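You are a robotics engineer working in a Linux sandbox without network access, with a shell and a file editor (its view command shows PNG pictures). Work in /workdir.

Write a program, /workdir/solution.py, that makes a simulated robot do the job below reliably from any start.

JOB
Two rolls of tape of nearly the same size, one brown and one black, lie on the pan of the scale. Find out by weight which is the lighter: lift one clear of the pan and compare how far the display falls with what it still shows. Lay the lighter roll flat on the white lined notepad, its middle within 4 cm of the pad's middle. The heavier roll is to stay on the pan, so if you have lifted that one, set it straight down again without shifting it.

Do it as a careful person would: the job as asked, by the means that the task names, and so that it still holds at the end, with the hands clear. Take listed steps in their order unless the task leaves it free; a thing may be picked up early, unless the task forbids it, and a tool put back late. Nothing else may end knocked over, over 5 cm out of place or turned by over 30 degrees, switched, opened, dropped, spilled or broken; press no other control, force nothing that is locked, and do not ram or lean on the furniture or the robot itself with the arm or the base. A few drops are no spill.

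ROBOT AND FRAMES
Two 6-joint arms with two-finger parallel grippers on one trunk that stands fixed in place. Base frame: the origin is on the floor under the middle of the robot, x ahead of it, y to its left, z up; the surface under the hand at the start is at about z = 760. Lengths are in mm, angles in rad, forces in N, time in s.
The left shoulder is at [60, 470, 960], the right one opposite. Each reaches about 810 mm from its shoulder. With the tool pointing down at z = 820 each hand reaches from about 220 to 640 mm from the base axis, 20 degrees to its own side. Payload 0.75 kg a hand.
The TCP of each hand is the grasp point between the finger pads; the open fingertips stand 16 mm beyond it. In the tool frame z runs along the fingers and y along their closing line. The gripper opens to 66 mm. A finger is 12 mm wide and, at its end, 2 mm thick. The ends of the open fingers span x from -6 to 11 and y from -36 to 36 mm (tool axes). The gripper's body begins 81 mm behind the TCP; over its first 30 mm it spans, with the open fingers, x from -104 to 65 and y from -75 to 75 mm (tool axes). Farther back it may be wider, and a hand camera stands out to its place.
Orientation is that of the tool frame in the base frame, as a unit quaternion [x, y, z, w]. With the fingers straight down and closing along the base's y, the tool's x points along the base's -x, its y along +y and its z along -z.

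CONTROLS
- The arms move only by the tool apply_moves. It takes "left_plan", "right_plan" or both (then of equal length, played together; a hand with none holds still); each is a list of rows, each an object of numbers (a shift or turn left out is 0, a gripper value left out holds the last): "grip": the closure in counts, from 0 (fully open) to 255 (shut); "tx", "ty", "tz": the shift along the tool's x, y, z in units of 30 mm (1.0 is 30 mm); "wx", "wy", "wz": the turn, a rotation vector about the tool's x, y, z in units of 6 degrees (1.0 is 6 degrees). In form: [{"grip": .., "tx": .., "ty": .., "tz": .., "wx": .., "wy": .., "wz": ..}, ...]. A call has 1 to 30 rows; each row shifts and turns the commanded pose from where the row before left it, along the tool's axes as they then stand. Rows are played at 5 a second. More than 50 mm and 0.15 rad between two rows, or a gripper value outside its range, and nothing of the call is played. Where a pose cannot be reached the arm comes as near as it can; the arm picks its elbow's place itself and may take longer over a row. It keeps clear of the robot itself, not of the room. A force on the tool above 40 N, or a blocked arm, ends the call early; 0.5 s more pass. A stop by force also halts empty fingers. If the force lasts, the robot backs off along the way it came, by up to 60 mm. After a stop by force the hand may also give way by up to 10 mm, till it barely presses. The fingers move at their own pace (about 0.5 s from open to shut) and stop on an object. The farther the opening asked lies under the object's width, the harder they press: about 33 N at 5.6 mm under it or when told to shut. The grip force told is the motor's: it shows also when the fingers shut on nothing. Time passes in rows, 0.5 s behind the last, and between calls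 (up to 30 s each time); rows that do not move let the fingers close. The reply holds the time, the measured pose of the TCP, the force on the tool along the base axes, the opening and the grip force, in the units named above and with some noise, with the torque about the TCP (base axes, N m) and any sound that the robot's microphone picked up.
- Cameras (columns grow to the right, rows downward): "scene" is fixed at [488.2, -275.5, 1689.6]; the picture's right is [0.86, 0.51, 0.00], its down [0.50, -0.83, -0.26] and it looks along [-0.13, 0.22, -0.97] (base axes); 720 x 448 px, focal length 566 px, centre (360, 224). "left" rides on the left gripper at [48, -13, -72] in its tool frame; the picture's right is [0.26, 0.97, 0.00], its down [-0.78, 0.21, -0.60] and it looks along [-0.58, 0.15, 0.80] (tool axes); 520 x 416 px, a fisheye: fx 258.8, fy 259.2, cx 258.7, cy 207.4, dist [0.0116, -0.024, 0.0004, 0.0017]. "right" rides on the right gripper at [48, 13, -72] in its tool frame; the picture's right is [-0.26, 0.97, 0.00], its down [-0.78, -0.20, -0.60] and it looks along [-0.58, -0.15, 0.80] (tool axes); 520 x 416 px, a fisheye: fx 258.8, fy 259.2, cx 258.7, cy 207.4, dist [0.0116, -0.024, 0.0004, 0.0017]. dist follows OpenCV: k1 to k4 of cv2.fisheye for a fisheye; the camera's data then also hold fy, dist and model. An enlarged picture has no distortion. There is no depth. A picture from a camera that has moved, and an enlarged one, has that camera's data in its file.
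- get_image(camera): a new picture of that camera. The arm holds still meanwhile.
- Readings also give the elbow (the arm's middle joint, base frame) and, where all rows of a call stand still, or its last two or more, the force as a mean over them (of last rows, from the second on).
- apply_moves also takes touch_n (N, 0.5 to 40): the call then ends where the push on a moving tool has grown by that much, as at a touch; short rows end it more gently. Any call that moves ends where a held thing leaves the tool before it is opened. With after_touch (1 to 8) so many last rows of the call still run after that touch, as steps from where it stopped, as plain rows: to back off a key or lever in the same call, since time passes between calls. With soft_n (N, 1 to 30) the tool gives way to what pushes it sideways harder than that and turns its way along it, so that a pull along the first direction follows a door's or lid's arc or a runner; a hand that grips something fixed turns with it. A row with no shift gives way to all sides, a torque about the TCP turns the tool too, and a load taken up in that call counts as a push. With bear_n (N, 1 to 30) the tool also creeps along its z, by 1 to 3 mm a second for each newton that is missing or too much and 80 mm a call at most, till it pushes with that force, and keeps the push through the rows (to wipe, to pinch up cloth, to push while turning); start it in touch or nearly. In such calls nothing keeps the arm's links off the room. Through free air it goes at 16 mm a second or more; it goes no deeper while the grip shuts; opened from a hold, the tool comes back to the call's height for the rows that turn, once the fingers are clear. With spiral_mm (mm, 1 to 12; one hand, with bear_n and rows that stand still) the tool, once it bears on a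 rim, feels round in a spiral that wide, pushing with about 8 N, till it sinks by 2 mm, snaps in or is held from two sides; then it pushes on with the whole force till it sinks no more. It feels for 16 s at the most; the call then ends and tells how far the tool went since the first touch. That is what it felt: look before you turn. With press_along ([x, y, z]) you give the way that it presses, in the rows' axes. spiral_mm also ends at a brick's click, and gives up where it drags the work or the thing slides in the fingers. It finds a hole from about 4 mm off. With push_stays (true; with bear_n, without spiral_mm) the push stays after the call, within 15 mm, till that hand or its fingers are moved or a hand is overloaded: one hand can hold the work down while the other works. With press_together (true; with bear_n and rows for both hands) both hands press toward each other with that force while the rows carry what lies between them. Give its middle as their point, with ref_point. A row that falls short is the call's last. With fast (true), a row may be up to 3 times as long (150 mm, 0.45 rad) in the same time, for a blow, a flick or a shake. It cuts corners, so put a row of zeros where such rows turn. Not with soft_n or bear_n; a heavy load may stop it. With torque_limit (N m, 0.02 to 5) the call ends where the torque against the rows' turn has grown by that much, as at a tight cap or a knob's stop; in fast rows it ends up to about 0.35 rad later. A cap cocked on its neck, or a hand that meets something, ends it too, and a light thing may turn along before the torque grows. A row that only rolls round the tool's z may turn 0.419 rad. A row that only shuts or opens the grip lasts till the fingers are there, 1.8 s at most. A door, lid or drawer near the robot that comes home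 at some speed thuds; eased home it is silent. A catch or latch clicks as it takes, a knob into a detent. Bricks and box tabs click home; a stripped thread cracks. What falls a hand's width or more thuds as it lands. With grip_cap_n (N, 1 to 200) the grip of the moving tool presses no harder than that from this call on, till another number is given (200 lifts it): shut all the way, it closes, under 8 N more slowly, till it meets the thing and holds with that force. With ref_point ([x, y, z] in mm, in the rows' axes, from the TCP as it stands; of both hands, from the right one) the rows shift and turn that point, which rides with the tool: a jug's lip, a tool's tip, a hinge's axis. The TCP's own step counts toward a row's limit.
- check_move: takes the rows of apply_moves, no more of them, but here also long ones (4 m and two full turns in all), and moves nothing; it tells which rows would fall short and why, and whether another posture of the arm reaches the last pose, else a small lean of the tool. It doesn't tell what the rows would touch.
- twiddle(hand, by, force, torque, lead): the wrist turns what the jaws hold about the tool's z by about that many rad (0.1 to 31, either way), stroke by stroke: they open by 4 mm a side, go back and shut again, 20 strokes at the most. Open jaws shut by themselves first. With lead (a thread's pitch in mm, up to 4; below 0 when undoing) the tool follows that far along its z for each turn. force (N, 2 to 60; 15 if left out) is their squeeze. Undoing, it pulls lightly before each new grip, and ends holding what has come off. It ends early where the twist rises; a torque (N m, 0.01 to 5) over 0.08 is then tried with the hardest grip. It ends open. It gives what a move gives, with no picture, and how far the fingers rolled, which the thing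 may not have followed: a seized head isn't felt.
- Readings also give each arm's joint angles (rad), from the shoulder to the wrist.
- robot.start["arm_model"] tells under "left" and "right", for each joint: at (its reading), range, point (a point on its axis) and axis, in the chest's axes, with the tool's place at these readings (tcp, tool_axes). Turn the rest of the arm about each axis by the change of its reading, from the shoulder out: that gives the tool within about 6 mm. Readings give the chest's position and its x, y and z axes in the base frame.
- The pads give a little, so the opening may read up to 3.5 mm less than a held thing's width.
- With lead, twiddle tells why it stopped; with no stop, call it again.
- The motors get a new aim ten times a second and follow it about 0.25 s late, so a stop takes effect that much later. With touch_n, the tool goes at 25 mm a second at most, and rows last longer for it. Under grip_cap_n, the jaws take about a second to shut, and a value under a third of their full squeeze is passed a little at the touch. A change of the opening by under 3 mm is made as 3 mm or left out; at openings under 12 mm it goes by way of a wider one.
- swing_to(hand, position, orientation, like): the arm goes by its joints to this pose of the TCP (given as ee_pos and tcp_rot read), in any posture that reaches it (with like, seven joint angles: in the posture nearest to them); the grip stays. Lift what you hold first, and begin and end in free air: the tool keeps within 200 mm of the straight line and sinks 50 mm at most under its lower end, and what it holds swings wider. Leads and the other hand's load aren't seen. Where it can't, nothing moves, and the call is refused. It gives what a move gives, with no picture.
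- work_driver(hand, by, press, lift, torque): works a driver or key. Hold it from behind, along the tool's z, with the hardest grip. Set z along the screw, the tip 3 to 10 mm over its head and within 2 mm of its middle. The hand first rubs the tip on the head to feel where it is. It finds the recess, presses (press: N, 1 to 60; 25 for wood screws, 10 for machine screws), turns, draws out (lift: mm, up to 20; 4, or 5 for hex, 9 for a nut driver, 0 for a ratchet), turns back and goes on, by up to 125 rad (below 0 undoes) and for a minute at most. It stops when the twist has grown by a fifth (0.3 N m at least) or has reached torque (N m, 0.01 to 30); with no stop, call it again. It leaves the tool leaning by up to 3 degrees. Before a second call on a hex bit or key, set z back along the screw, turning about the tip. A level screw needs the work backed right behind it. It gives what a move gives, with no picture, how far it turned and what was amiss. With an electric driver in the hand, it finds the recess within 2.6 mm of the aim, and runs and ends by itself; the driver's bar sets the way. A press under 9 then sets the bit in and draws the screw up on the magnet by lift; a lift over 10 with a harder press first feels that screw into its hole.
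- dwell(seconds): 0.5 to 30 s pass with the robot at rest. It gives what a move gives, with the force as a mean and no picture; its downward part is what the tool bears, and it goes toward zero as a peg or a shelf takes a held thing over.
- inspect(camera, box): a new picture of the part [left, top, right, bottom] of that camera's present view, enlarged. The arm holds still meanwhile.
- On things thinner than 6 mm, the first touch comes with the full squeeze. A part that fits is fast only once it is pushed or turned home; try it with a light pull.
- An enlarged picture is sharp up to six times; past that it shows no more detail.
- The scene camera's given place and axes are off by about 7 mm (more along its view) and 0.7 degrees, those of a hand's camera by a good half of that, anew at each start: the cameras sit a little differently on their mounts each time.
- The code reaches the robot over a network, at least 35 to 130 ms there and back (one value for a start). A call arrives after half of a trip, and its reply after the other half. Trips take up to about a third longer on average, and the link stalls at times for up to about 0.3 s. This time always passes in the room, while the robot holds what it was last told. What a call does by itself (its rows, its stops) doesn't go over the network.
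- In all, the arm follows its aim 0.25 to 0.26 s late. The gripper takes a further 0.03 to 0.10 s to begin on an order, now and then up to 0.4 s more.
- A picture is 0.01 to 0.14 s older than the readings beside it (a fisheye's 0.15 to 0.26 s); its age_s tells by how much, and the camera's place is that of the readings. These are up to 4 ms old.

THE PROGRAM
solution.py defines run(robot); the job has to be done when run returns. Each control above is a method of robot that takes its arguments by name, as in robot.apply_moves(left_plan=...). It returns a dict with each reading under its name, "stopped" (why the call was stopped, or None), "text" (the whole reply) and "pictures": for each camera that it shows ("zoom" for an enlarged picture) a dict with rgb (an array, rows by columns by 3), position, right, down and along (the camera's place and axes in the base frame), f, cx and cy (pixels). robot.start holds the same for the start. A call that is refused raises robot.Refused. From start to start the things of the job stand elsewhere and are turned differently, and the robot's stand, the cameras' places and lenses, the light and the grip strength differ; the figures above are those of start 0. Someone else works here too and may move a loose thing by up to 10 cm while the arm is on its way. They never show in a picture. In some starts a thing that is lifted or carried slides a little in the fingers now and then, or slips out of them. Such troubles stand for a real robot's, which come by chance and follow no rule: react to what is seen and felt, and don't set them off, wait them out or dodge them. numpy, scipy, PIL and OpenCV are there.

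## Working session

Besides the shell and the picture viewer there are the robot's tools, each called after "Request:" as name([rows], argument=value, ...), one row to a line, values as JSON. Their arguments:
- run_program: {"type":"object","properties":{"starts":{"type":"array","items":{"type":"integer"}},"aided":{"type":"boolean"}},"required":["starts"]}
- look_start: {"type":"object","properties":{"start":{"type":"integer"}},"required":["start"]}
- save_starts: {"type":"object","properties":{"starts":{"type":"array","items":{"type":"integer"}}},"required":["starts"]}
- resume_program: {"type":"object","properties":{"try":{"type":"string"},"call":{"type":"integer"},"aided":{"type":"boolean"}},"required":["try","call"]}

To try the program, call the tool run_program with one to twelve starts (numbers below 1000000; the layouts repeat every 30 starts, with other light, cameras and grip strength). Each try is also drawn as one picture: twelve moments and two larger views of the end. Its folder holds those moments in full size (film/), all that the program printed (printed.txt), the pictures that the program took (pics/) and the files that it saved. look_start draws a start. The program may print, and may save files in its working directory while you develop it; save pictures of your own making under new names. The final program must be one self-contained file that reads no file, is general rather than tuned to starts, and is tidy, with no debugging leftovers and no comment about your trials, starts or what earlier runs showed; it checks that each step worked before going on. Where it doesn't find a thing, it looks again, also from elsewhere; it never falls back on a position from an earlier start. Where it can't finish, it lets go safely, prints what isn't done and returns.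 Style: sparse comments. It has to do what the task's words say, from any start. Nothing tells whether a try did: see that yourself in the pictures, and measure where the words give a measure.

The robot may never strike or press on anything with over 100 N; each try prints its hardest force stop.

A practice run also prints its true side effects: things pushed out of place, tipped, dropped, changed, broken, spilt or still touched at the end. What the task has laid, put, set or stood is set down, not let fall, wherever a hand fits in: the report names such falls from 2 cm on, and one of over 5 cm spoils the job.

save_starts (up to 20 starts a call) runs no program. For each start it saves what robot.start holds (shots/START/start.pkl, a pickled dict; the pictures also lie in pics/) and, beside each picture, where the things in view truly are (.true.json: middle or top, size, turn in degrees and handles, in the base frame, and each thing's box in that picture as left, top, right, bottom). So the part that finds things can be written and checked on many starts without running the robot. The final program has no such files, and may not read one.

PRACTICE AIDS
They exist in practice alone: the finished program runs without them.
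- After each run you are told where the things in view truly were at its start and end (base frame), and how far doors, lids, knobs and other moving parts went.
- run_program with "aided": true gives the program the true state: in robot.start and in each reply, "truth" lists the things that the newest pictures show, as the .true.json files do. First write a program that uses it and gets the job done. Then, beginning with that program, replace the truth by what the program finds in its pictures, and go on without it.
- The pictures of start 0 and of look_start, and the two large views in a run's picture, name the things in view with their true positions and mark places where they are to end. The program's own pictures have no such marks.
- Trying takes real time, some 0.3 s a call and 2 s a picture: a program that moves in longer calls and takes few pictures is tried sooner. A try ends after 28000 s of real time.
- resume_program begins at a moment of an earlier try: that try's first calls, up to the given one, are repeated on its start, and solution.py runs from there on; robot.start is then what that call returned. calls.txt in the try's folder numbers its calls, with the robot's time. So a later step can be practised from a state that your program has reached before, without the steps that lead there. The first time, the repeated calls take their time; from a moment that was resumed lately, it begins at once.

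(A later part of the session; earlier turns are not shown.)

View /workdir/dev/a.png

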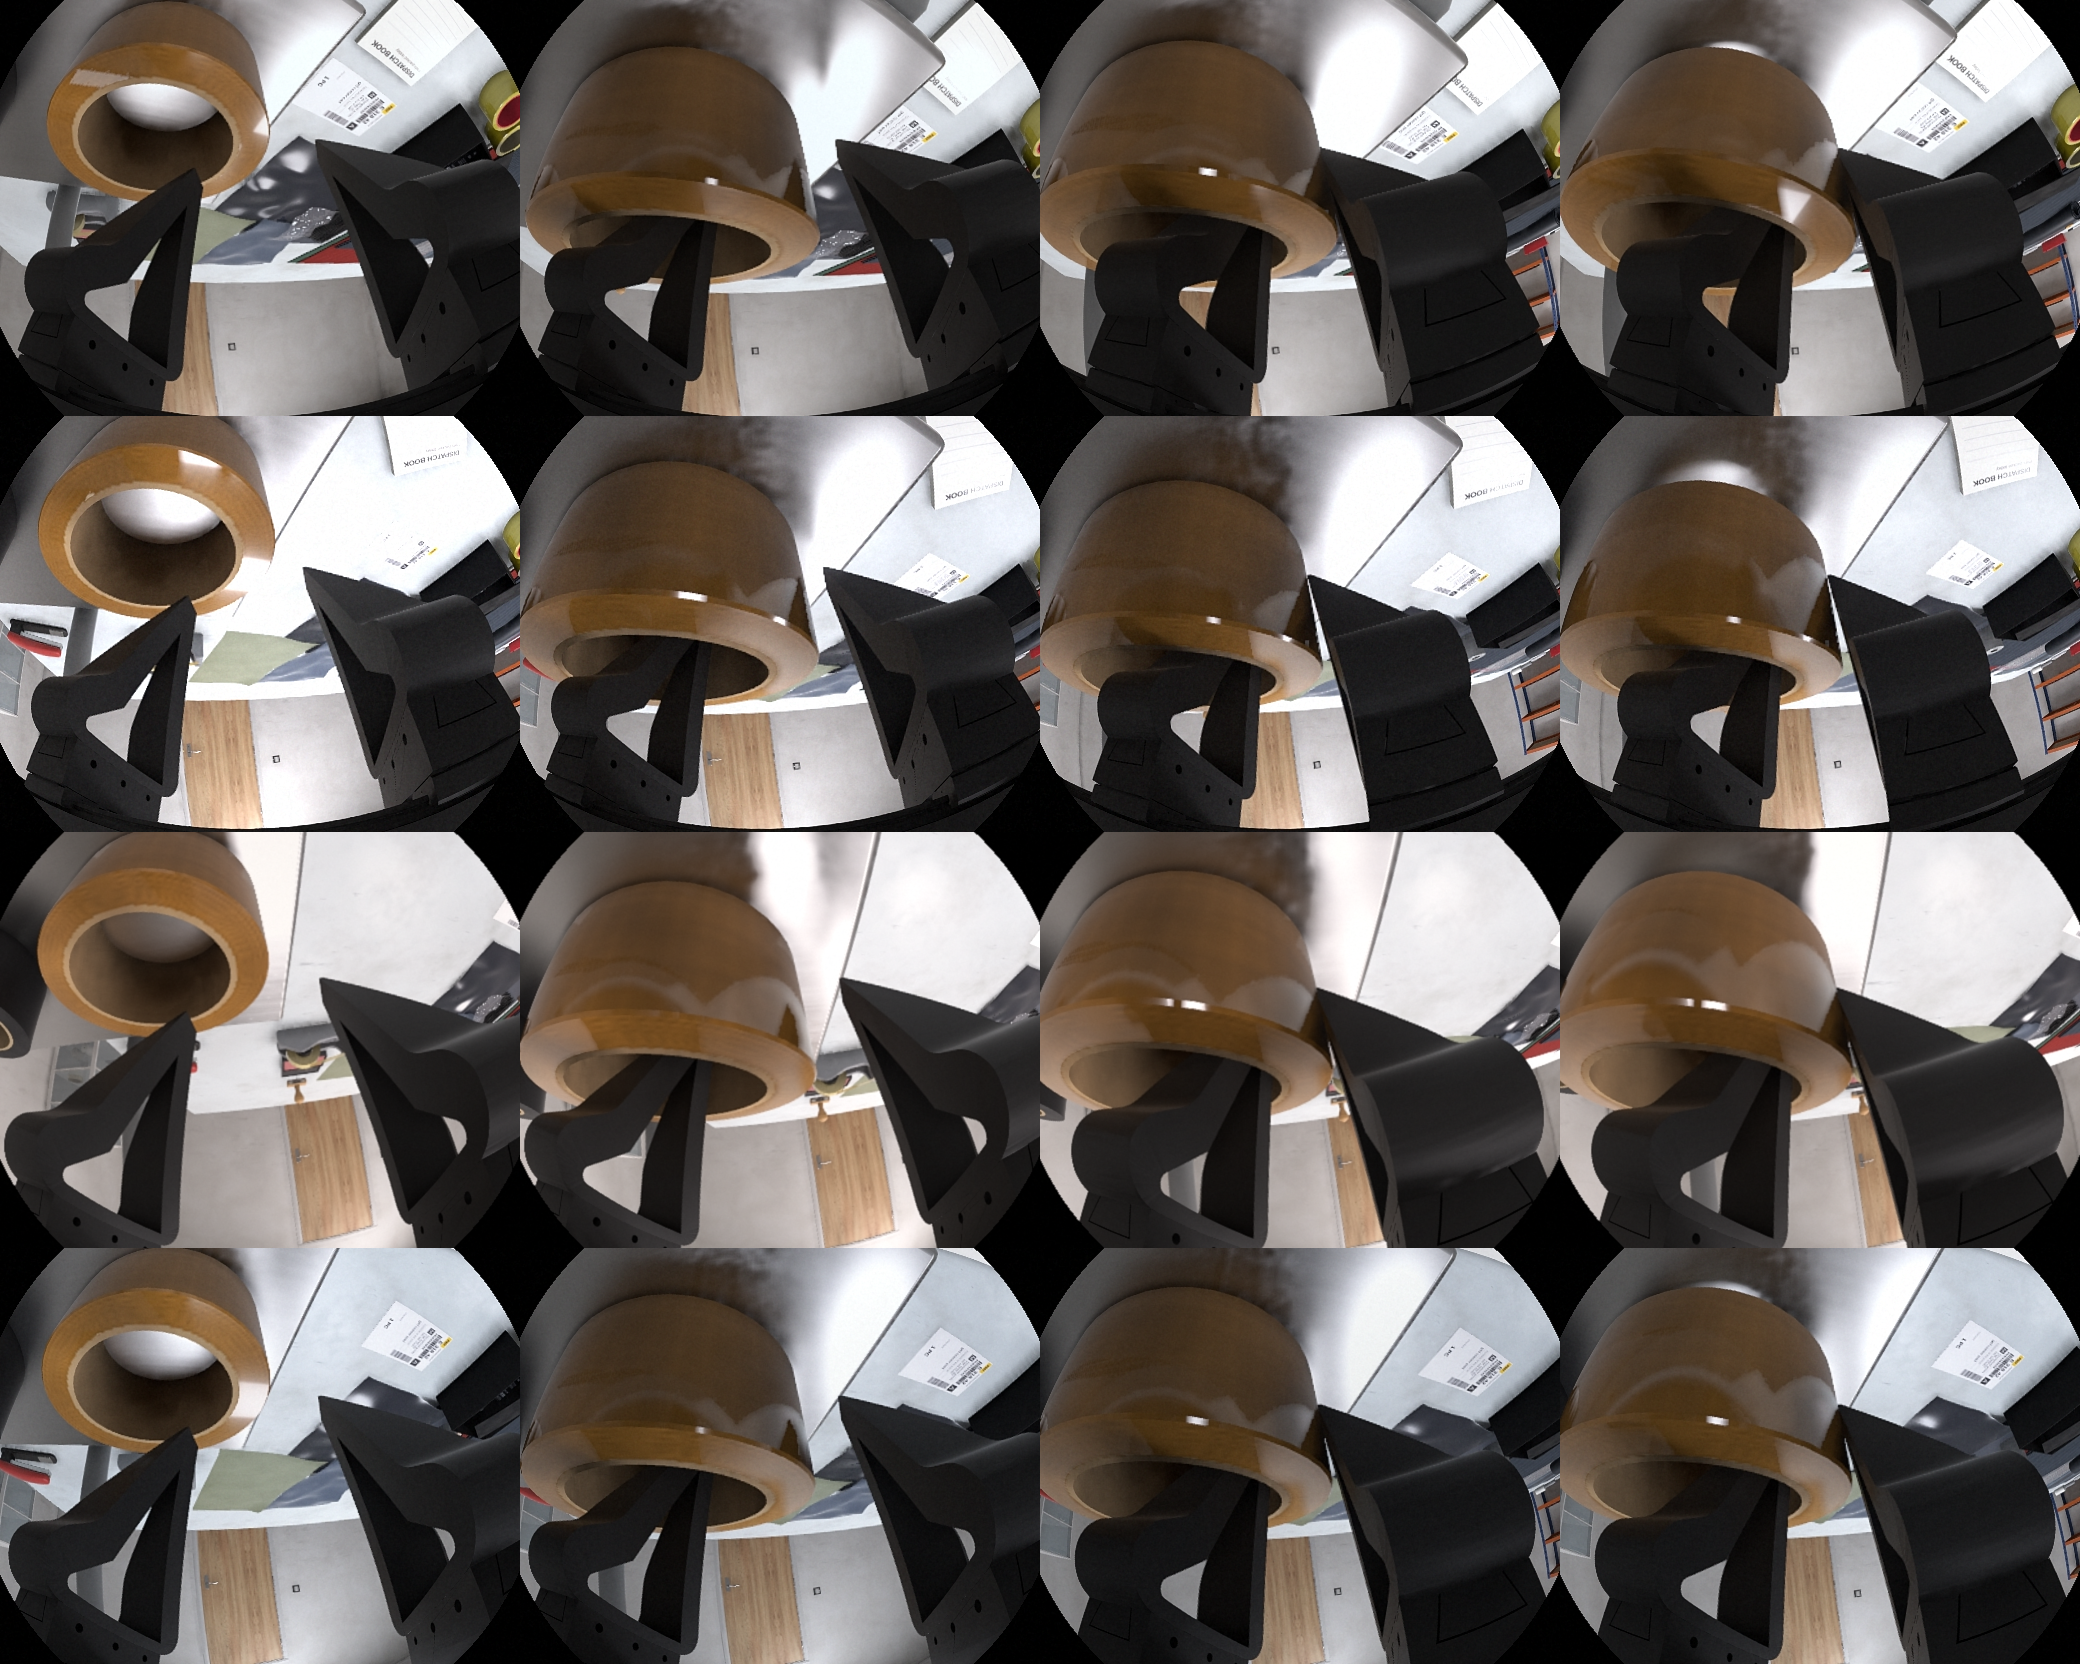

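View /workdir/dev/b.png

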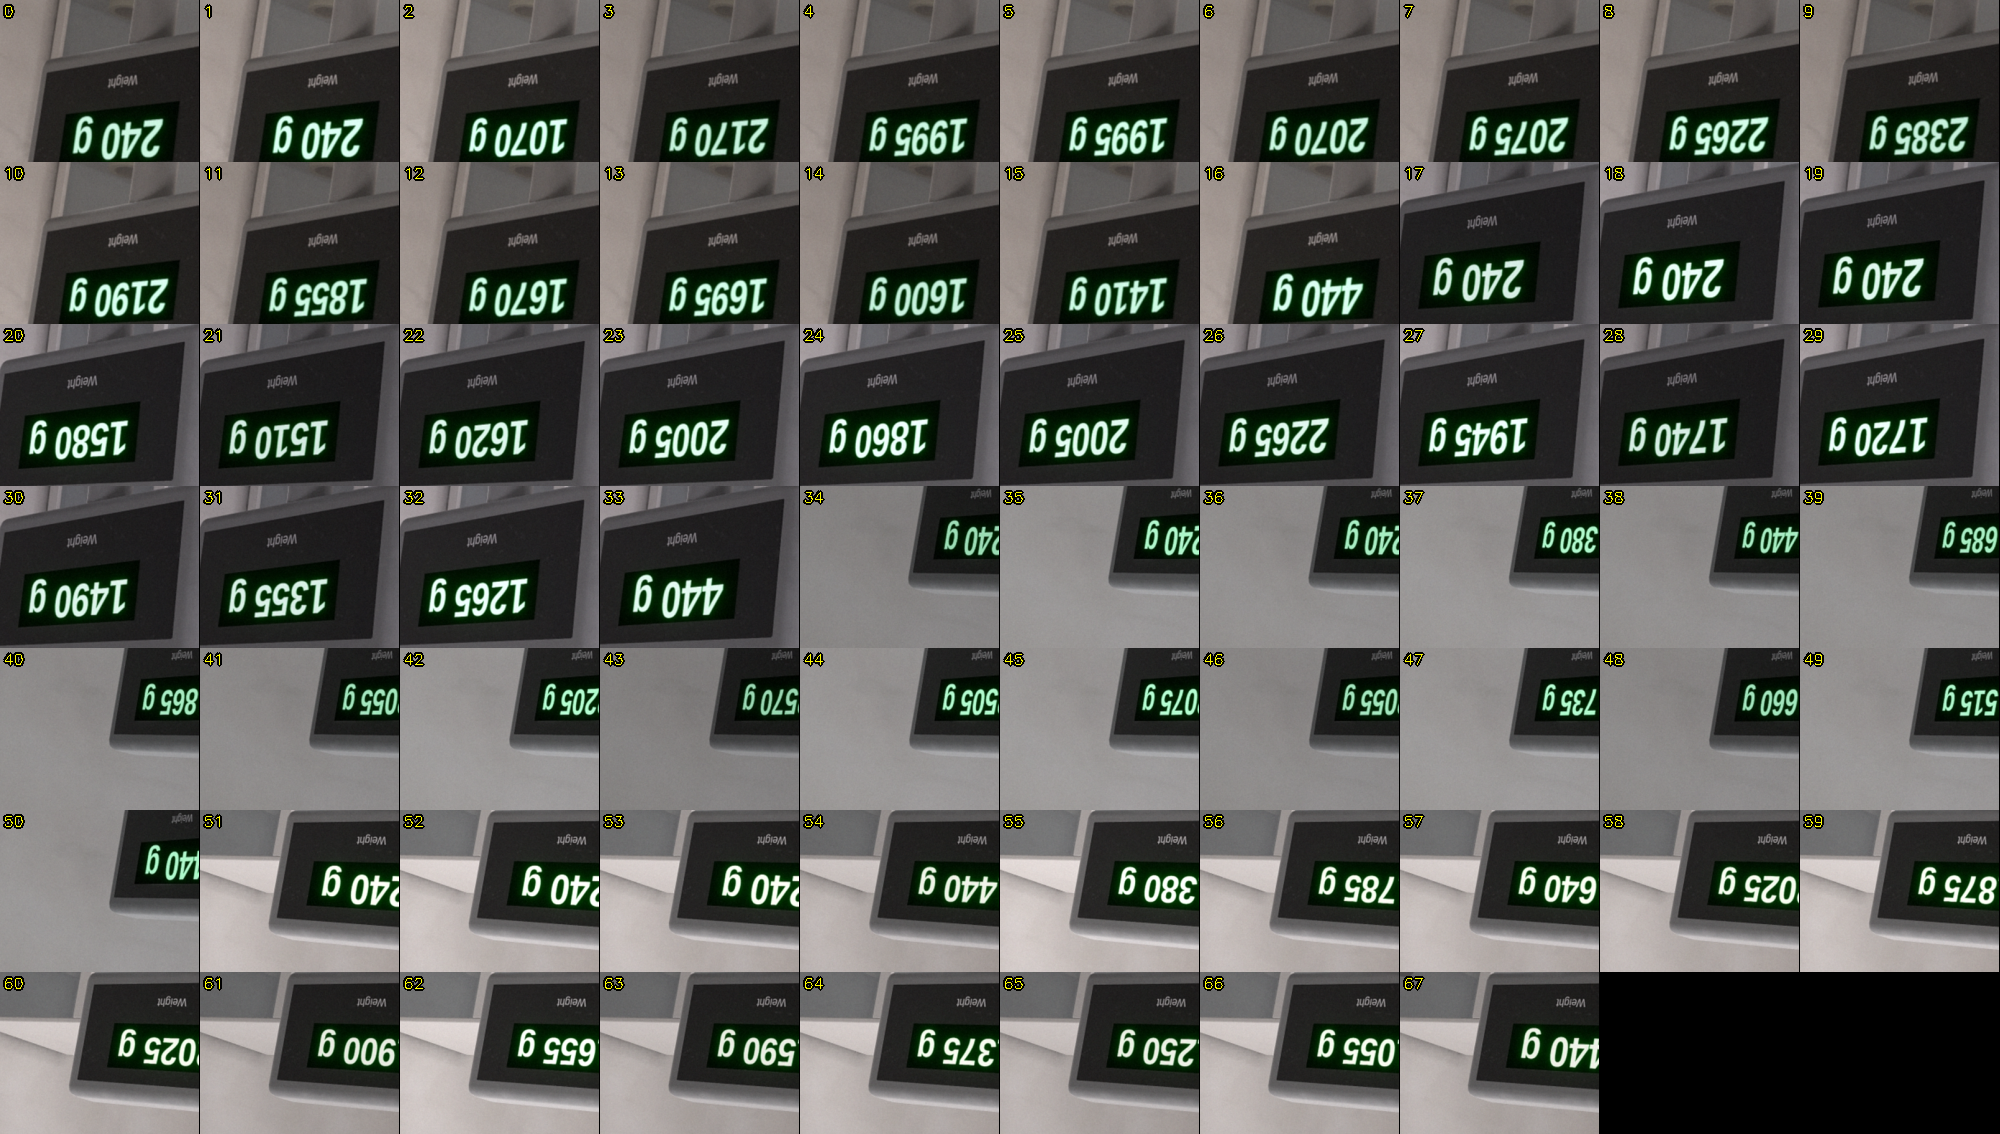

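```bash
cd /workdir; ls; ls dev; cat dev/p0_head.py; cat dev/p1_vision.py
```

```text
dev
pics
runs
shots
solution.py
start0
a.png
b.png
base0.py
dbg.py
draw.py
exp1.py
exp2.py
exp3.py
kin.py
m_right0.png
m_right1.png
m_right2.png
m_right3.png
m_scene0.png
m_scene1.png
m_scene2.png
m_scene3.png
mont.py
p0_head.py
p1_vision.py
p2_pad.py
p4_arm.py
sum.py
t1.py
t2.py
t3.py
t4.py
util.py
"""Weigh two rolls of tape against each other and lay the lighter one on the notepad.

The right hand takes a roll by its wall; the left hand's camera reads the display.
Lengths are in mm, angles in rad. A roll's place is the middle of its top face.
"""
from collections import namedtuple

import cv2
import numpy as np
from scipy.ndimage import maximum_filter
from scipy.spatial.transform import Rotation

UP = np.array([0.0, 0.0, 1.0])
TABLE_Z, PAD_Z, PAN_Z = 760.0, 768.0, 865.0
PAD_HALF = np.array([74.0, 52.5])
ROLL_HEIGHT, BORE, CORE = 48.0, 38.0, 41.0
RADIUS = {"brown": 54.3, "black": 57.5}
BENCH = ((200.0, 760.0), (-700.0, 330.0))

Sighting = namedtuple("Sighting", "place axes support")


class Unfinished(Exception):
    pass


def unit(v):
    return v / (np.linalg.norm(v, axis=-1, keepdims=True) + 1e-9)


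def turn(rotvec):
    return cv2.Rodrigues(np.asarray(rotvec, float))[0]


def rotvec(matrix):
    return Rotation.from_matrix(matrix).as_rotvec()


def heading(yaw):
    return np.array([np.cos(yaw), np.sin(yaw), 0.0])


def bearing(v):
    return np.arctan2(v[1], v[0])


def apart(a, b):
    return np.hypot(*(a - b)[:2])


def tool_axes(yaw, lean):
    """Fingers down, leaning by `lean` toward `yaw`, closing level and across it."""
    return turn(UP * yaw) @ turn([0, np.pi - lean, 0])


class View:
    """A picture with its camera; `marks` holds log brightness and warmth of colour."""

    def __init__(self, picture):
        self.data = picture
        self.position = np.array(picture["position"], float)
        self.axes = Rotation.from_matrix(
            np.array([picture[k] for k in ("right", "down", "along")]).T).as_matrix()
        self.fisheye = picture.get("model") == "fisheye"
        rgb = picture["rgb"].astype(np.float32)
        grey = rgb.mean(2)
        unclipped = rgb.max(2) < 250
        white = rgb[unclipped & (grey >= np.percentile(grey[unclipped], 75))].mean(0)
        self.white = np.percentile(grey, 90)
        self.rgb = rgb * (white.mean() / white)
        warmth = 3 * (self.rgb[..., 0] - self.rgb[..., 2]) / (self.rgb.sum(2) + 60)
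        self.marks = cv2.GaussianBlur(np.dstack([np.log(grey + 20), warmth]), (0, 0), 0.7)

    def project(self, points):
        x, y, z = np.moveaxis((points - self.position) @ self.axes, -1, 0)
        if self.fisheye:
            r = np.hypot(x, y) + 1e-9
            t = np.arctan2(r, z)
            gain = t * np.polyval([*self.data["dist"][::-1], 1], t * t) / r
            gain = np.where(t < 1.0, gain, 1e3)
        else:
            gain = 1 / np.maximum(z, 1e-3)
        return np.stack([self.data["cx"] + self.data["f"] * x * gain,
                         self.data["cy"] + self.data.get("fy", self.data["f"]) * y * gain], -1)

    def ray(self, pixel):
        xy = (np.asarray(pixel) - (self.data["cx"], self.data["cy"])) / self.data["f"]
        if self.fisheye:
            t = np.linspace(0, 1.3, 200)
            bent = t * np.polyval([*self.data["dist"][::-1], 1], t * t)
            xy = unit(xy) * np.tan(np.interp(np.linalg.norm(xy), bent, t))
        return self.axes @ unit(np.append(xy, 1))

    def inside(self, pixels):
        return ((pixels > 1) & (pixels < np.array(self.rgb.shape[1::-1]) - 2)).all(-1)

    @staticmethod
    def sample(image, pixels):
        grid = np.clip(pixels, -1, 5000).astype(np.float32)
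        return cv2.remap(image, grid, None, cv2.INTER_LINEAR, borderMode=cv2.BORDER_REPLICATE)


def fit_outline(view, outline, place, axes, spans, give):
    """Fit a thing's edges to the picture and return a Sighting.

    outline(place, axes) gives points, their tangents, the way inward and the change of
    the marks to expect that way. `spans` are the search widths in mm, wide to narrow;
    `give` is how far the height and the tilt may be expected to be off.
    """
    height, upright = place[2], axes[:, 2]
    for span in spans:
        points, tangents, inward, expected = outline(place, axes)
        pixels = view.project(points)
        normals = unit(view.project(points + tangents) - pixels)[:, ::-1] * (1, -1)
        normals *= np.sign(((view.project(points + inward) - pixels) * normals).sum(1))[:, None]
        per_mm = view.data["f"] / np.linalg.norm(place - view.position)
        reach = max(span * per_mm, 2.0)
        steps = np.linspace(-reach, reach, 41)
        line = pixels[:, None] + steps[:, None] * normals[:, None]
        across = max(1.0, 0.7 * per_mm) * normals[:, None]
        change = view.sample(view.marks, line + across) - view.sample(view.marks, line - across)
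        answer = (change * expected[:, None]).sum(2)
        peak = (answer == maximum_filter(answer, (1, 5))) & (np.abs(steps) < reach)
        answer = np.where(peak, np.clip(answer, 0, None), 0)
        best = (np.sqrt(answer) * np.exp(-0.5 * (steps / reach) ** 2)).argmax(1)
        strength = np.minimum(answer[np.arange(len(best)), best] / 0.12, 1) * view.inside(pixels)
        found = steps[best]

        def moved(delta):
            return place + delta[:3] + (points - place) @ turn(delta[3:]).T

        slopes = np.stack([((view.project(moved(d)) - pixels) * normals).sum(1) / d.sum()
                           for d in np.diag([0.1] * 3 + [1e-3] * 3)], 1)
        slopes = np.clip(slopes, -1e3, 1e3)
        firmness = np.array([1 / 60, 1 / 60, 1 / give[0], 1 / give[1], 1 / give[1], 3])
        offset = np.r_[0, 0, height - place[2], np.cross(axes[:, 2], upright)[:2], 0]
        delta = np.zeros(6)
        for width in np.geomspace(reach, max(0.8, reach / 5), 6):
            weights = strength / (1 + ((found - slopes @ delta) / width) ** 2) ** 2 / width ** 2 / 6
            delta = np.linalg.solve(slopes.T * weights @ slopes + np.diag(firmness ** 2),
                                    slopes.T * weights @ found + firmness ** 2 * offset)
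        place, axes = place + delta[:3], turn(delta[3:]) @ axes
    close = np.abs(found - slopes @ delta) < max(1.0, 1.2 * per_mm)
    return Sighting(place, axes, float((strength * close).mean()))


def roll_outline(name, eye):
    radius = RADIUS[name]
    body = (0, 1) if name == "brown" else (-1, 0)

    def outline(place, axes):
        up = axes[:, 2]
        above = (eye - place) @ up
        aside = eye - place - above * up
        front, reach = unit(aside), np.linalg.norm(aside)
        left = np.cross(up, front)
        angle = np.arange(48)[:, None] * np.pi / 24
        out = np.cos(angle) * front + np.sin(angle) * left
        along = np.cross(up, out)
        near = np.cos(angle[:, 0]) * reach > radius
        every = np.ones_like(near)
        depth = ROLL_HEIGHT / max(above, 1)
        floor_behind = np.linalg.norm(BORE * out + (BORE * out - aside) * depth, axis=1) < BORE
        foot_seen = np.linalg.norm(BORE * out + aside * depth, axis=1) < (BORE - 2) * (1 + depth)
        circles = [(radius, 0, ~near, body), (radius, ROLL_HEIGHT, near, body),
                   (CORE, 0, every, (1, -1) if name == "brown" else (1, 0)),
                   (BORE, 0, floor_behind, (0, -1)), (BORE, 0, ~floor_behind, (-1, 0)),
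                   (BORE, ROLL_HEIGHT, foot_seen, (0, -1))]
        parts = [(place + r * out[k] - drop * up, along[k], -out[k], np.tile(e, (k.sum(), 1)))
                 for r, drop, k, e in circles]
        if reach > 1.5 * radius:
            drops = np.linspace(6, ROLL_HEIGHT - 6, 5)[:, None]
            for side in (-1, 1):
                limb = radius / reach * front + side * np.sqrt(1 - (radius / reach) ** 2) * left
                parts.append((place + radius * limb - drops * up,
                              *(np.tile(v, (5, 1)) for v in (up, -limb, body))))
        return [np.concatenate(column) for column in zip(*parts)]

    return outline


def tape_colour(view, name):
    """How much each pixel looks like that tape, from 0 to 1."""
    red, green, blue = np.moveaxis(cv2.blur(view.rgb, (3, 3)), -1, 0)
    if name == "black":
        dark = np.clip((0.62 - green / view.white) / 0.15, 0, 1)
        return dark * np.clip((0.4 - np.abs(view.marks[..., 1])) / 0.2, 0, 1)
    hue = (green - blue) / np.maximum(red - blue, 1)
    orange = np.clip((0.3 - np.abs(hue - 0.5)) / 0.1, 0, 1)
    return orange * np.clip((view.marks[..., 1] - 0.15) / 0.35, 0, 1)


def grid_peaks(score, count):
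    rows, columns = np.nonzero((score == maximum_filter(score, 5)) & (score > 0))
    order = np.argsort(-score[rows, columns])[:count]
    return zip(rows[order], columns[order])


def search_grid(near, within, z, pitch):
    limits = BENCH if near is None else [(c - within, c + within) for c in near[:2]]
    x, y = np.meshgrid(*(np.arange(a, b, pitch) for a, b in limits))
    return np.dstack([x, y, np.full_like(x, z)])


def roll_verdict(view, name, sighting, colour):
    """The sighting if its top has the tape's colour and its edges are there, else None."""
    ring = np.array([heading(a) for a in np.arange(32) * np.pi / 16]) @ sighting.axes.T
    pixels = view.project(sighting.place + ring * (CORE + RADIUS[name]) / 2)
    share = (view.sample(colour, pixels[None])[0] * view.inside(pixels)).mean()
    return sighting if share > 0.3 and sighting.support > 0.4 else None


def find_roll(view, name, floor, near=None, within=140):
    """Look for a roll lying flat on a surface at height `floor`."""
    colour = tape_colour(view, name).astype(np.float32)
    grid = search_grid(near, within, floor + ROLL_HEIGHT, 5.0)
    centres = grid.reshape(-1, 1, 3)
    out = np.array([heading(a) for a in np.arange(20) * np.pi / 10])
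    radius = RADIUS[name]
    near_side = ((view.position - centres) * out).sum(2) > radius

    def look(image, r, drop=0.0):
        pixels = view.project(centres + r * out - np.multiply.outer(drop, UP))
        return view.sample(image, pixels), view.inside(pixels)

    top, seen = look(colour, (CORE + radius) / 2)
    face = look(view.marks, (CORE + radius) / 2)[0]
    around = look(view.marks, radius + 8, near_side * ROLL_HEIGHT)[0]
    hole = look(view.marks, BORE - 4)[0]
    outer = (face - around)[..., 1] if name == "brown" else (around - face)[..., 0]
    inner = np.abs(hole - face).sum(2) if name == "brown" else (hole - face).sum(2)
    score = (seen * (0.3 + top) * np.clip(outer / 0.4, 0, 1)).mean(1) \
        * (seen * (0.3 + top) * np.clip(inner / 0.4, 0, 1)).mean(1)
    give = (25, 0.09) if view.fisheye else (8, 0.012)
    outline = roll_outline(name, view.position)
    fits = [fit_outline(view, outline, grid[k], np.eye(3), (12, 9, 6, 4, 3, 2, 2), give)
            for k in grid_peaks(score.reshape(grid.shape[:2]), 5)]
    fits = [f for f in fits if roll_verdict(view, name, f, colour)]
    return max(fits, key=lambda f: f.support, default=None)
```

```bash
cd /workdir; cat dev/p2_pad.py; cat dev/p4_arm.py
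```

```text
def pad_border(per_side):
    """Points on the pad's four sides in its own plane, and the way inward at each."""
    spread = np.linspace(-0.92, 0.92, per_side)[:, None]
    points, inward = [], []
    for out in np.array([[1, 0], [0, 1], [-1, 0], [0, -1]]):
        points.append((out + spread * out[::-1]) * PAD_HALF)
        inward.append(np.tile(-out, (per_side, 1)))
    return np.concatenate(points), np.concatenate(inward)


def pad_outline(place, axes):
    points, inward = (v @ axes[:, :2].T for v in pad_border(24))
    return place + points, np.cross(axes[:, 2], inward), inward, np.tile((4, 0), (len(points), 1))


def paper_share(view, sighting):
    """The share of the pad's face that is plain white."""
    face = np.dstack(np.meshgrid(*(np.linspace(-0.85, 0.85, 16) * h for h in PAD_HALF)))
    pixels = view.project(sighting.place + face @ sighting.axes[:, :2].T)
    light, warmth = np.moveaxis(view.sample(view.marks, pixels), -1, 0)
    white = max(np.percentile(light, 85), np.log(0.85 * view.white + 20))
    return float(((light > white - 0.12) & (np.abs(warmth) < 0.2) & view.inside(pixels)).mean())


def find_pad(view, near=None, within=140, least=0.7):
    """Look for a white rectangle of the pad's size, `least` of which has to show."""
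    pitch, margin = 3.0, 32
    grid = search_grid(near, within + pitch * margin, PAD_Z, pitch)
    pixels = view.project(grid)
    light = cv2.GaussianBlur(view.sample(view.marks, pixels)[..., 0], (0, 0), 0.7)
    bright = view.inside(pixels) * np.clip((light - np.log(view.white + 20) + 0.35) / 0.15, 0, 1)
    bright = bright.astype(np.float32)
    points, inward = pad_border(16)
    yaws = np.arange(0, np.pi, np.pi / 45)
    scores = []
    for yaw in yaws:
        flat = turn(UP * yaw)[:2, :2]
        sides = []
        for side, way in zip(np.split(points @ flat.T / pitch, 4), inward[::16] @ flat.T):
            def shifted(image, by):
                return cv2.warpAffine(image, np.c_[np.eye(2), -by * way], image.shape[::-1],
                                      borderMode=cv2.BORDER_REPLICATE)
            edge = np.clip((shifted(light, 1.3) - shifted(light, -1.3)) / 0.04, 0, 1)
            kernel = np.zeros((2 * margin + 1,) * 2, np.float32)
            np.add.at(kernel, tuple(np.round(side[:, ::-1] + margin).astype(int).T), 1 / 16)
            sides.append(cv2.filter2D(edge * shifted(bright, 1.3), -1, kernel,
                                      borderType=cv2.BORDER_CONSTANT))
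        scores.append(np.sqrt(np.clip(sides, 0, None) + 0.05).mean(0))
    scores = np.array(scores)
    give = (20, 0.06) if view.fisheye else (8, 0.012)
    fits = [fit_outline(view, pad_outline, grid[k], turn(UP * yaws[scores[:, k[0], k[1]].argmax()]),
                        (10, 7, 5, 3, 3), give) for k in grid_peaks(scores.max(0), 8)]
    fits = [f for f in fits if f.support > least and paper_share(view, f) > least
            and (near is None or apart(f.place, near) < within)]
    return max(fits, key=lambda f: f.support * paper_share(view, f), default=None)


class Chain:
    """Kinematics of one arm in the base frame."""

    JOINTS = [0, 1, 3, 4, 5, 6]

    def __init__(self, start, side):
        model = start["arm_model"][side]
        chest, origin = np.array(start["chest axes"]).T, np.array(start["chest position"])
        self.zero = np.array(model["at"])[self.JOINTS]
        self.limits = np.array(model["range"])[self.JOINTS]
        self.points = np.array(model["point"])[self.JOINTS] @ chest.T + origin
        self.pivots = unit(np.array(model["axis"])[self.JOINTS] @ chest.T)
        self.tcp = chest @ model["tcp"] + origin
        self.axes = Rotation.from_matrix(chest @ np.array(model["tool_axes"]).T).as_matrix()
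        self.shoulder = self.points[1]
        self.span = np.linalg.norm(np.diff(self.points[[1, 2, 4]], axis=0), axis=1).sum()
        self.hand_length = np.linalg.norm(self.tcp - self.points[4])

    def forward(self, angles):
        rotation, shift, points, pivots = np.eye(3), np.zeros(3), [], []
        for point, pivot, angle in zip(self.points, self.pivots, angles - self.zero):
            points.append(rotation @ point + shift)
            pivots.append(rotation @ pivot)
            rotation = rotation @ turn(pivot * angle)
            shift = points[-1] - rotation @ point
        return rotation @ self.tcp + shift, rotation @ self.axes, np.array(points), np.array(pivots)

    def inverse(self, place, axes, angles):
        for _ in range(30):
            at, at_axes, points, pivots = self.forward(angles)
            error = np.r_[place - at, 200 * rotvec(axes @ at_axes.T)]
            if np.abs(error).max() < 0.05:
                break
            slopes = np.vstack([np.cross(pivots, at - points).T, 200 * pivots.T])
            step = np.linalg.solve(slopes.T @ slopes + 20 * np.eye(6), slopes.T @ error)
            angles = np.clip(angles + step / max(1, np.abs(step).max() / 0.3), *self.limits.T)
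        return angles

    def spare_reach(self, place, axes):
        return self.span - np.linalg.norm(place - self.hand_length * axes[:, 2] - self.shoulder)


class Rig:
    """The robot with its latest readings."""

    def __init__(self, robot):
        self.robot = robot
        self.readings = robot.start

    def call(self, control, **arguments):
        self.readings = getattr(self.robot, control)(**arguments)
        return self.readings["stopped"]

    def view(self, camera):
        return View(self.robot.get_image(camera=camera)["pictures"][camera])

    def zoom(self, camera, box):
        return View(self.robot.inspect(camera=camera, box=box)["pictures"]["zoom"])


class Hand:
    """Moves one tool along straight lines, leading each joint by what friction holds it back."""

    PLAY = np.array([0.002, 0.020, 0.010, 0.003, 0.006, 0.004])

    def __init__(self, rig, side):
        self.rig, self.side = rig, side
        self.chain = Chain(rig.readings, side)
        self.sag = np.array([0, -0.010, 0, 0, -0.002, 0])
        self.level = np.eye(3)
        self.aim = self.place, self.read_axes

    def reading(self, name):
        return self.rig.readings[f"{self.side}_{name}"]

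    @property
    def place(self):
        return np.array(self.reading("ee_pos"))

    @property
    def read_axes(self):
        return Rotation.from_quat(self.reading("tcp_rot")).as_matrix()

    @property
    def axes(self):
        return self.level @ self.read_axes

    @property
    def angles(self):
        rounded = np.array(self.reading("joint angles"))[Chain.JOINTS]
        return self.chain.inverse(self.place, self.read_axes, rounded)

    def lag(self):
        angles = self.angles
        return self.chain.inverse(*self.aim, angles) - angles

    def view(self):
        """A picture, its camera turned by the tool's known tilt from its readings."""
        view = self.rig.view(self.side)
        view.position = self.place + self.level @ (view.position - self.place)
        view.axes = self.level @ view.axes
        return view

    def level_by(self, flat):
        """Learn the tool's tilt from a thing seen lying flat; return its corrected place."""
        change = turn(np.cross(flat.axes[:, 2], UP))
        self.level = change @ self.level
        return self.place + change @ (flat.place - self.place)

    def move(self, place, axes=None, step=25.0, opening=None, **options):
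        """One straight move; returns why it was stopped, or None."""
        start, start_axes, angles = self.place, self.read_axes, self.angles
        swing = np.zeros(3) if axes is None else rotvec(self.level.T @ axes @ start_axes.T)
        count = int(max(np.linalg.norm(place - start) / step, np.linalg.norm(swing) / 0.09)) + 1
        lead, stuck_at, last_way = self.lag(), angles, np.zeros(6)
        ahead = np.maximum(lead, self.sag + self.PLAY)
        behind = np.minimum(lead, self.sag - self.PLAY)
        first, aims = angles, [self.aim]
        for share in np.arange(1, count + 1) / count:
            angles = self.chain.inverse(start + share * (place - start),
                                        turn(share * swing) @ start_axes, angles)
            moving = np.abs(angles - stuck_at) > 0.003
            last_way = np.sign(angles - stuck_at) * moving
            lead = np.where(moving, np.where(last_way > 0, ahead, behind), lead)
            stuck_at = np.where(moving, angles, stuck_at)
            if len(aims) == 1:
                aims.append(self.chain.forward(first + lead)[:2])
            aims.append(self.chain.forward(angles + lead)[:2])
        stopped = self.play(aims, opening, options)
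        if not stopped and np.linalg.norm(self.place - place) < 15:
            miss = self.lag() - self.sag - last_way * self.PLAY
            self.sag = self.sag + 0.4 * miss * (last_way * (self.angles - first) > 0.002)
        return stopped

    def play(self, aims, opening, options):
        rows, ends = [], []
        for (a, a_axes), (b, b_axes) in zip(aims, aims[1:]):
            swing = rotvec(a_axes.T @ b_axes)
            parts = int(max(np.linalg.norm(b - a) / 45, np.linalg.norm(swing) / 0.14)) + 1
            for k in range(parts):
                shift = (a_axes @ turn(swing * k / parts)).T @ (b - a) / parts
                values = np.r_[shift / 30, np.degrees(swing) / parts / 6]
                rows.append(dict(zip(("tx", "ty", "tz", "wx", "wy", "wz"), values.tolist())))
                ends.append((a + (b - a) * (k + 1) / parts, a_axes @ turn(swing * (k + 1) / parts)))
        if opening is not None:
            rows[0]["grip"] = round(255 * (1 - opening / 66))
        for k in range(0, len(rows), 30):
            stopped = self.rig.call("apply_moves", **{f"{self.side}_plan": rows[k:k + 30]}, **options)
            if stopped:
                self.aim = self.place, self.read_axes
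                return stopped
            self.aim = ends[k:k + 30][-1]
        return None

    def settle(self, place, axes, within=3.0):
        for _ in range(4):
            stopped = self.move(place, axes)
            if stopped or np.linalg.norm(self.place - place) < within:
                break
        return stopped

    def set_opening(self, opening):
        row = {"grip": round(255 * (1 - opening / 66))}
        self.rig.call("apply_moves", **{f"{self.side}_plan": [row, {}]})
```

```bash
cd /workdir; cat dev/dbg.py; cat dev/exp3.py; cat dev/util.py; cat dev/mont.py; cat dev/draw.py
```

```text
import pickle as _pickle
np.set_printoptions(precision=1, suppress=True, linewidth=200)
TRUTH = {}
def _truth(r):
    for t in r.get('truth') or []: TRUTH[t['name']] = t
def _tr():
    return ' '.join(f"{n[:5]} {[int(c) for c in TRUTH[n]['centre']]} {TRUTH[n].get('tilt')}" for n in ('brown parcel tape', 'duct tape', 'dispatch pad') if n in TRUTH)
_call = Rig.call
def _call2(self, control, **a):
    s = _call(self, control, **a); _truth(self.readings)
    extra = [k for k in self.readings if 'sound' in k or 'heard' in k or 'row' in k]
    if s or extra: print('  !!', s, {k: self.readings[k] for k in extra})
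    return s
Rig.call = _call2
_move = Hand.move
def _move2(self, place, axes=None, **k):
    s = _move(self, place, axes, **k)
    rot = np.degrees(rotvec(self.axes @ axes.T)) if axes is not None else ''
    print(f"  t{self.rig.readings['clock']} {self.side[0]} to {place} err {self.place - place} {rot} F {self.reading('wrist_force')} w {self.reading('gripper_width')} {self.reading('grasp_force')}", _tr())
    return s
Hand.move = _move2
def run(robot):
    _truth(robot.start)
    rig = Rig(robot); L, R = Hand(rig, 'left'), Hand(rig, 'right')
    B = np.array(TRUTH['brown parcel tape']['centre']) + [0, 0, 24]; S = B - [0, 80, 0]
    D = np.array([S[0] + 135, S[1], 1125])
    C = np.array([270, max(S[1] + 340, 40), 1220.])
    L.move(C, tool_axes(bearing(D - C) - 0.2, np.radians(40)))
    u, v = rig.view('left').project(D)
    disp = lambda: rig.zoom('left', [int(u - 43), int(v - 43), int(u + 43), int(v + 43)])
    yaw = bearing(B - R.chain.shoulder); A = tool_axes(yaw, np.radians(28))
    for h, back in ((120, 50), (55, 0), (55, 0)):
        R.settle(B + A[:, 1] * 46 + UP * (h - 14) - back * heading(yaw), A, 5 if back else 3)
        f = find_roll(R.view(), 'brown', PAN_Z, B)
        B = R.level_by(f); print('seen', f.place, B, np.degrees(rotvec(R.level)), f.support)
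        if back: R.set_opening(50)
    G = B + A[:, 1] * 46 - UP * 14
    R.move(G, A, touch_n=10); R.settle(G, A); rig.view('right')
    R.set_opening(0); print(R.reading('gripper_width'), _tr()); G = R.place
    rig.view('right')
    R.move(G + UP * 25, A, step=8); disp(); rig.call('dwell', seconds=1); disp(); rig.view('right'); print(_tr())
    R.move(G + UP * 3, A, step=8); disp()
    R.move(G - UP * 4, A, step=4); disp()
    for k in range(12):
        p, a = R.aim
        R.play([R.aim, (p + UP * (-2.1 if k < 5 else 2.3), a)], None, {}); disp(); print(R.place, R.reading('wrist_force'))
    R.set_opening(50); R.move(G + UP * 70, A); disp()
import pickle,json,numpy as np,cv2,sys,glob
sys.path.insert(0,'/workdir/dev')
from mont import mont
def load(s):
    d=pickle.load(open(f'/workdir/shots/{s}/start.pkl','rb'))
    T={}
    for c in ['scene','right','left']:
        for t in json.load(open(f'/workdir/shots/{s}/pics/000_{c}.true.json'))['things']: T[t['name']]=t
    b=np.array(T['brown parcel tape']['centre'])
    return d,dict(brown=b+[0,0,24],black=b+[0,-160,24],pad=np.array(T['dispatch pad']['centre'])+[0,0,4],yaw=T['dispatch pad']['yaw'])
def loadpic(f):
    p=json.load(open(f[:-4]+'.json')); p={k:(np.array(v) if isinstance(v,list) else v) for k,v in p.items()}
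    p['rgb']=cv2.imread(f)[...,::-1].copy(); return p
import sys,cv2,numpy as np,os
def mont(ims,out,cols=4,size=(520,416),labels=None):
    T=[]
    for i,im in enumerate(ims):
        h,w=im.shape[:2]; s=min(size[0]/w,size[1]/h)
        if im.ndim==2: im=cv2.cvtColor(im,cv2.COLOR_GRAY2BGR)
        im=cv2.resize(im,(int(w*s),int(h*s)),interpolation=cv2.INTER_AREA if s<1 else cv2.INTER_CUBIC)
        t=np.zeros((size[1],size[0],3),np.uint8); t[:im.shape[0],:im.shape[1]]=im
        if labels: cv2.putText(t,str(labels[i]),(3,16),0,0.5,(0,0,0),3); cv2.putText(t,str(labels[i]),(3,16),0,0.5,(0,255,255),1)
        T.append(t)
    while len(T)%cols: T.append(np.zeros_like(T[0]))
    cv2.imwrite(out,np.vstack([np.hstack(T[i:i+cols]) for i in range(0,len(T),cols)]))
if __name__=='__main__':
    fs=sys.argv[3:]
    mont([cv2.imread(f) for f in fs],sys.argv[1],int(sys.argv[2]),labels=[f.split('/')[-3][-10:]+' '+os.path.basename(f)[:-4] for f in fs])
import numpy as np,cv2
def overlay(view,pts,im=None,col=(0,255,0),s=2):
    if im is None: im=cv2.resize(view.data['rgb'][...,::-1],None,fx=s,fy=s,interpolation=cv2.INTER_CUBIC)
    for u,v in view.project(pts):
        if abs(u)<2000 and abs(v)<2000: cv2.circle(im,(int(round((u+.5)*s-.5)),int(round((v+.5)*s-.5))),1,col,-1)
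    return im
```

```bash
cd /workdir; ls runs/006_start3/pics | head -60; python3 dev/mont.py dev/a.png 4 $(ls runs/006_start3/pics/*_zoom.png | head -4) $(ls runs/006_start8/pics/*_zoom.png | tail -4) $(ls runs/006_start20/pics/*_zoom.png | sed -n 4,5p) $(ls runs/006_start7/pics/*_zoom.png | sed -n 4,5p); cat $(ls runs/006_start3/pics/*_zoom.json | head -1)
```

```text
000_left.json
000_left.png
000_right.json
000_right.png
000_scene.json
000_scene.png
002_left.json
002_left.png
005_right.json
005_right.png
009_right.json
009_right.png
011_right.json
011_right.png
015_right.json
015_right.png
017_right.json
017_right.png
019_zoom.json
019_zoom.png
022_zoom.json
022_zoom.png
023_right.json
023_right.png
025_zoom.json
025_zoom.png
027_zoom.json
027_zoom.png
029_zoom.json
029_zoom.png
031_zoom.json
031_zoom.png
034_zoom.json
034_zoom.png
036_zoom.json
036_zoom.png
038_zoom.json
038_zoom.png
040_zoom.json
040_zoom.png
042_zoom.json
042_zoom.png
044_zoom.json
044_zoom.png
046_zoom.json
046_zoom.png
049_zoom.json
049_zoom.png
051_zoom.json
051_zoom.png
053_zoom.json
053_zoom.png
056_zoom.json
056_zoom.png
{"position": [214.7, 232.4, 1249.3], "right": [0.737, 0.6549, -0.1671], "down": [0.2708, -0.0598, 0.9608], "along": [0.6192, -0.7534, -0.2214], "f": 1534.5, "cx": 214.8, "cy": 249.7, "age_s": 0.2}
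```

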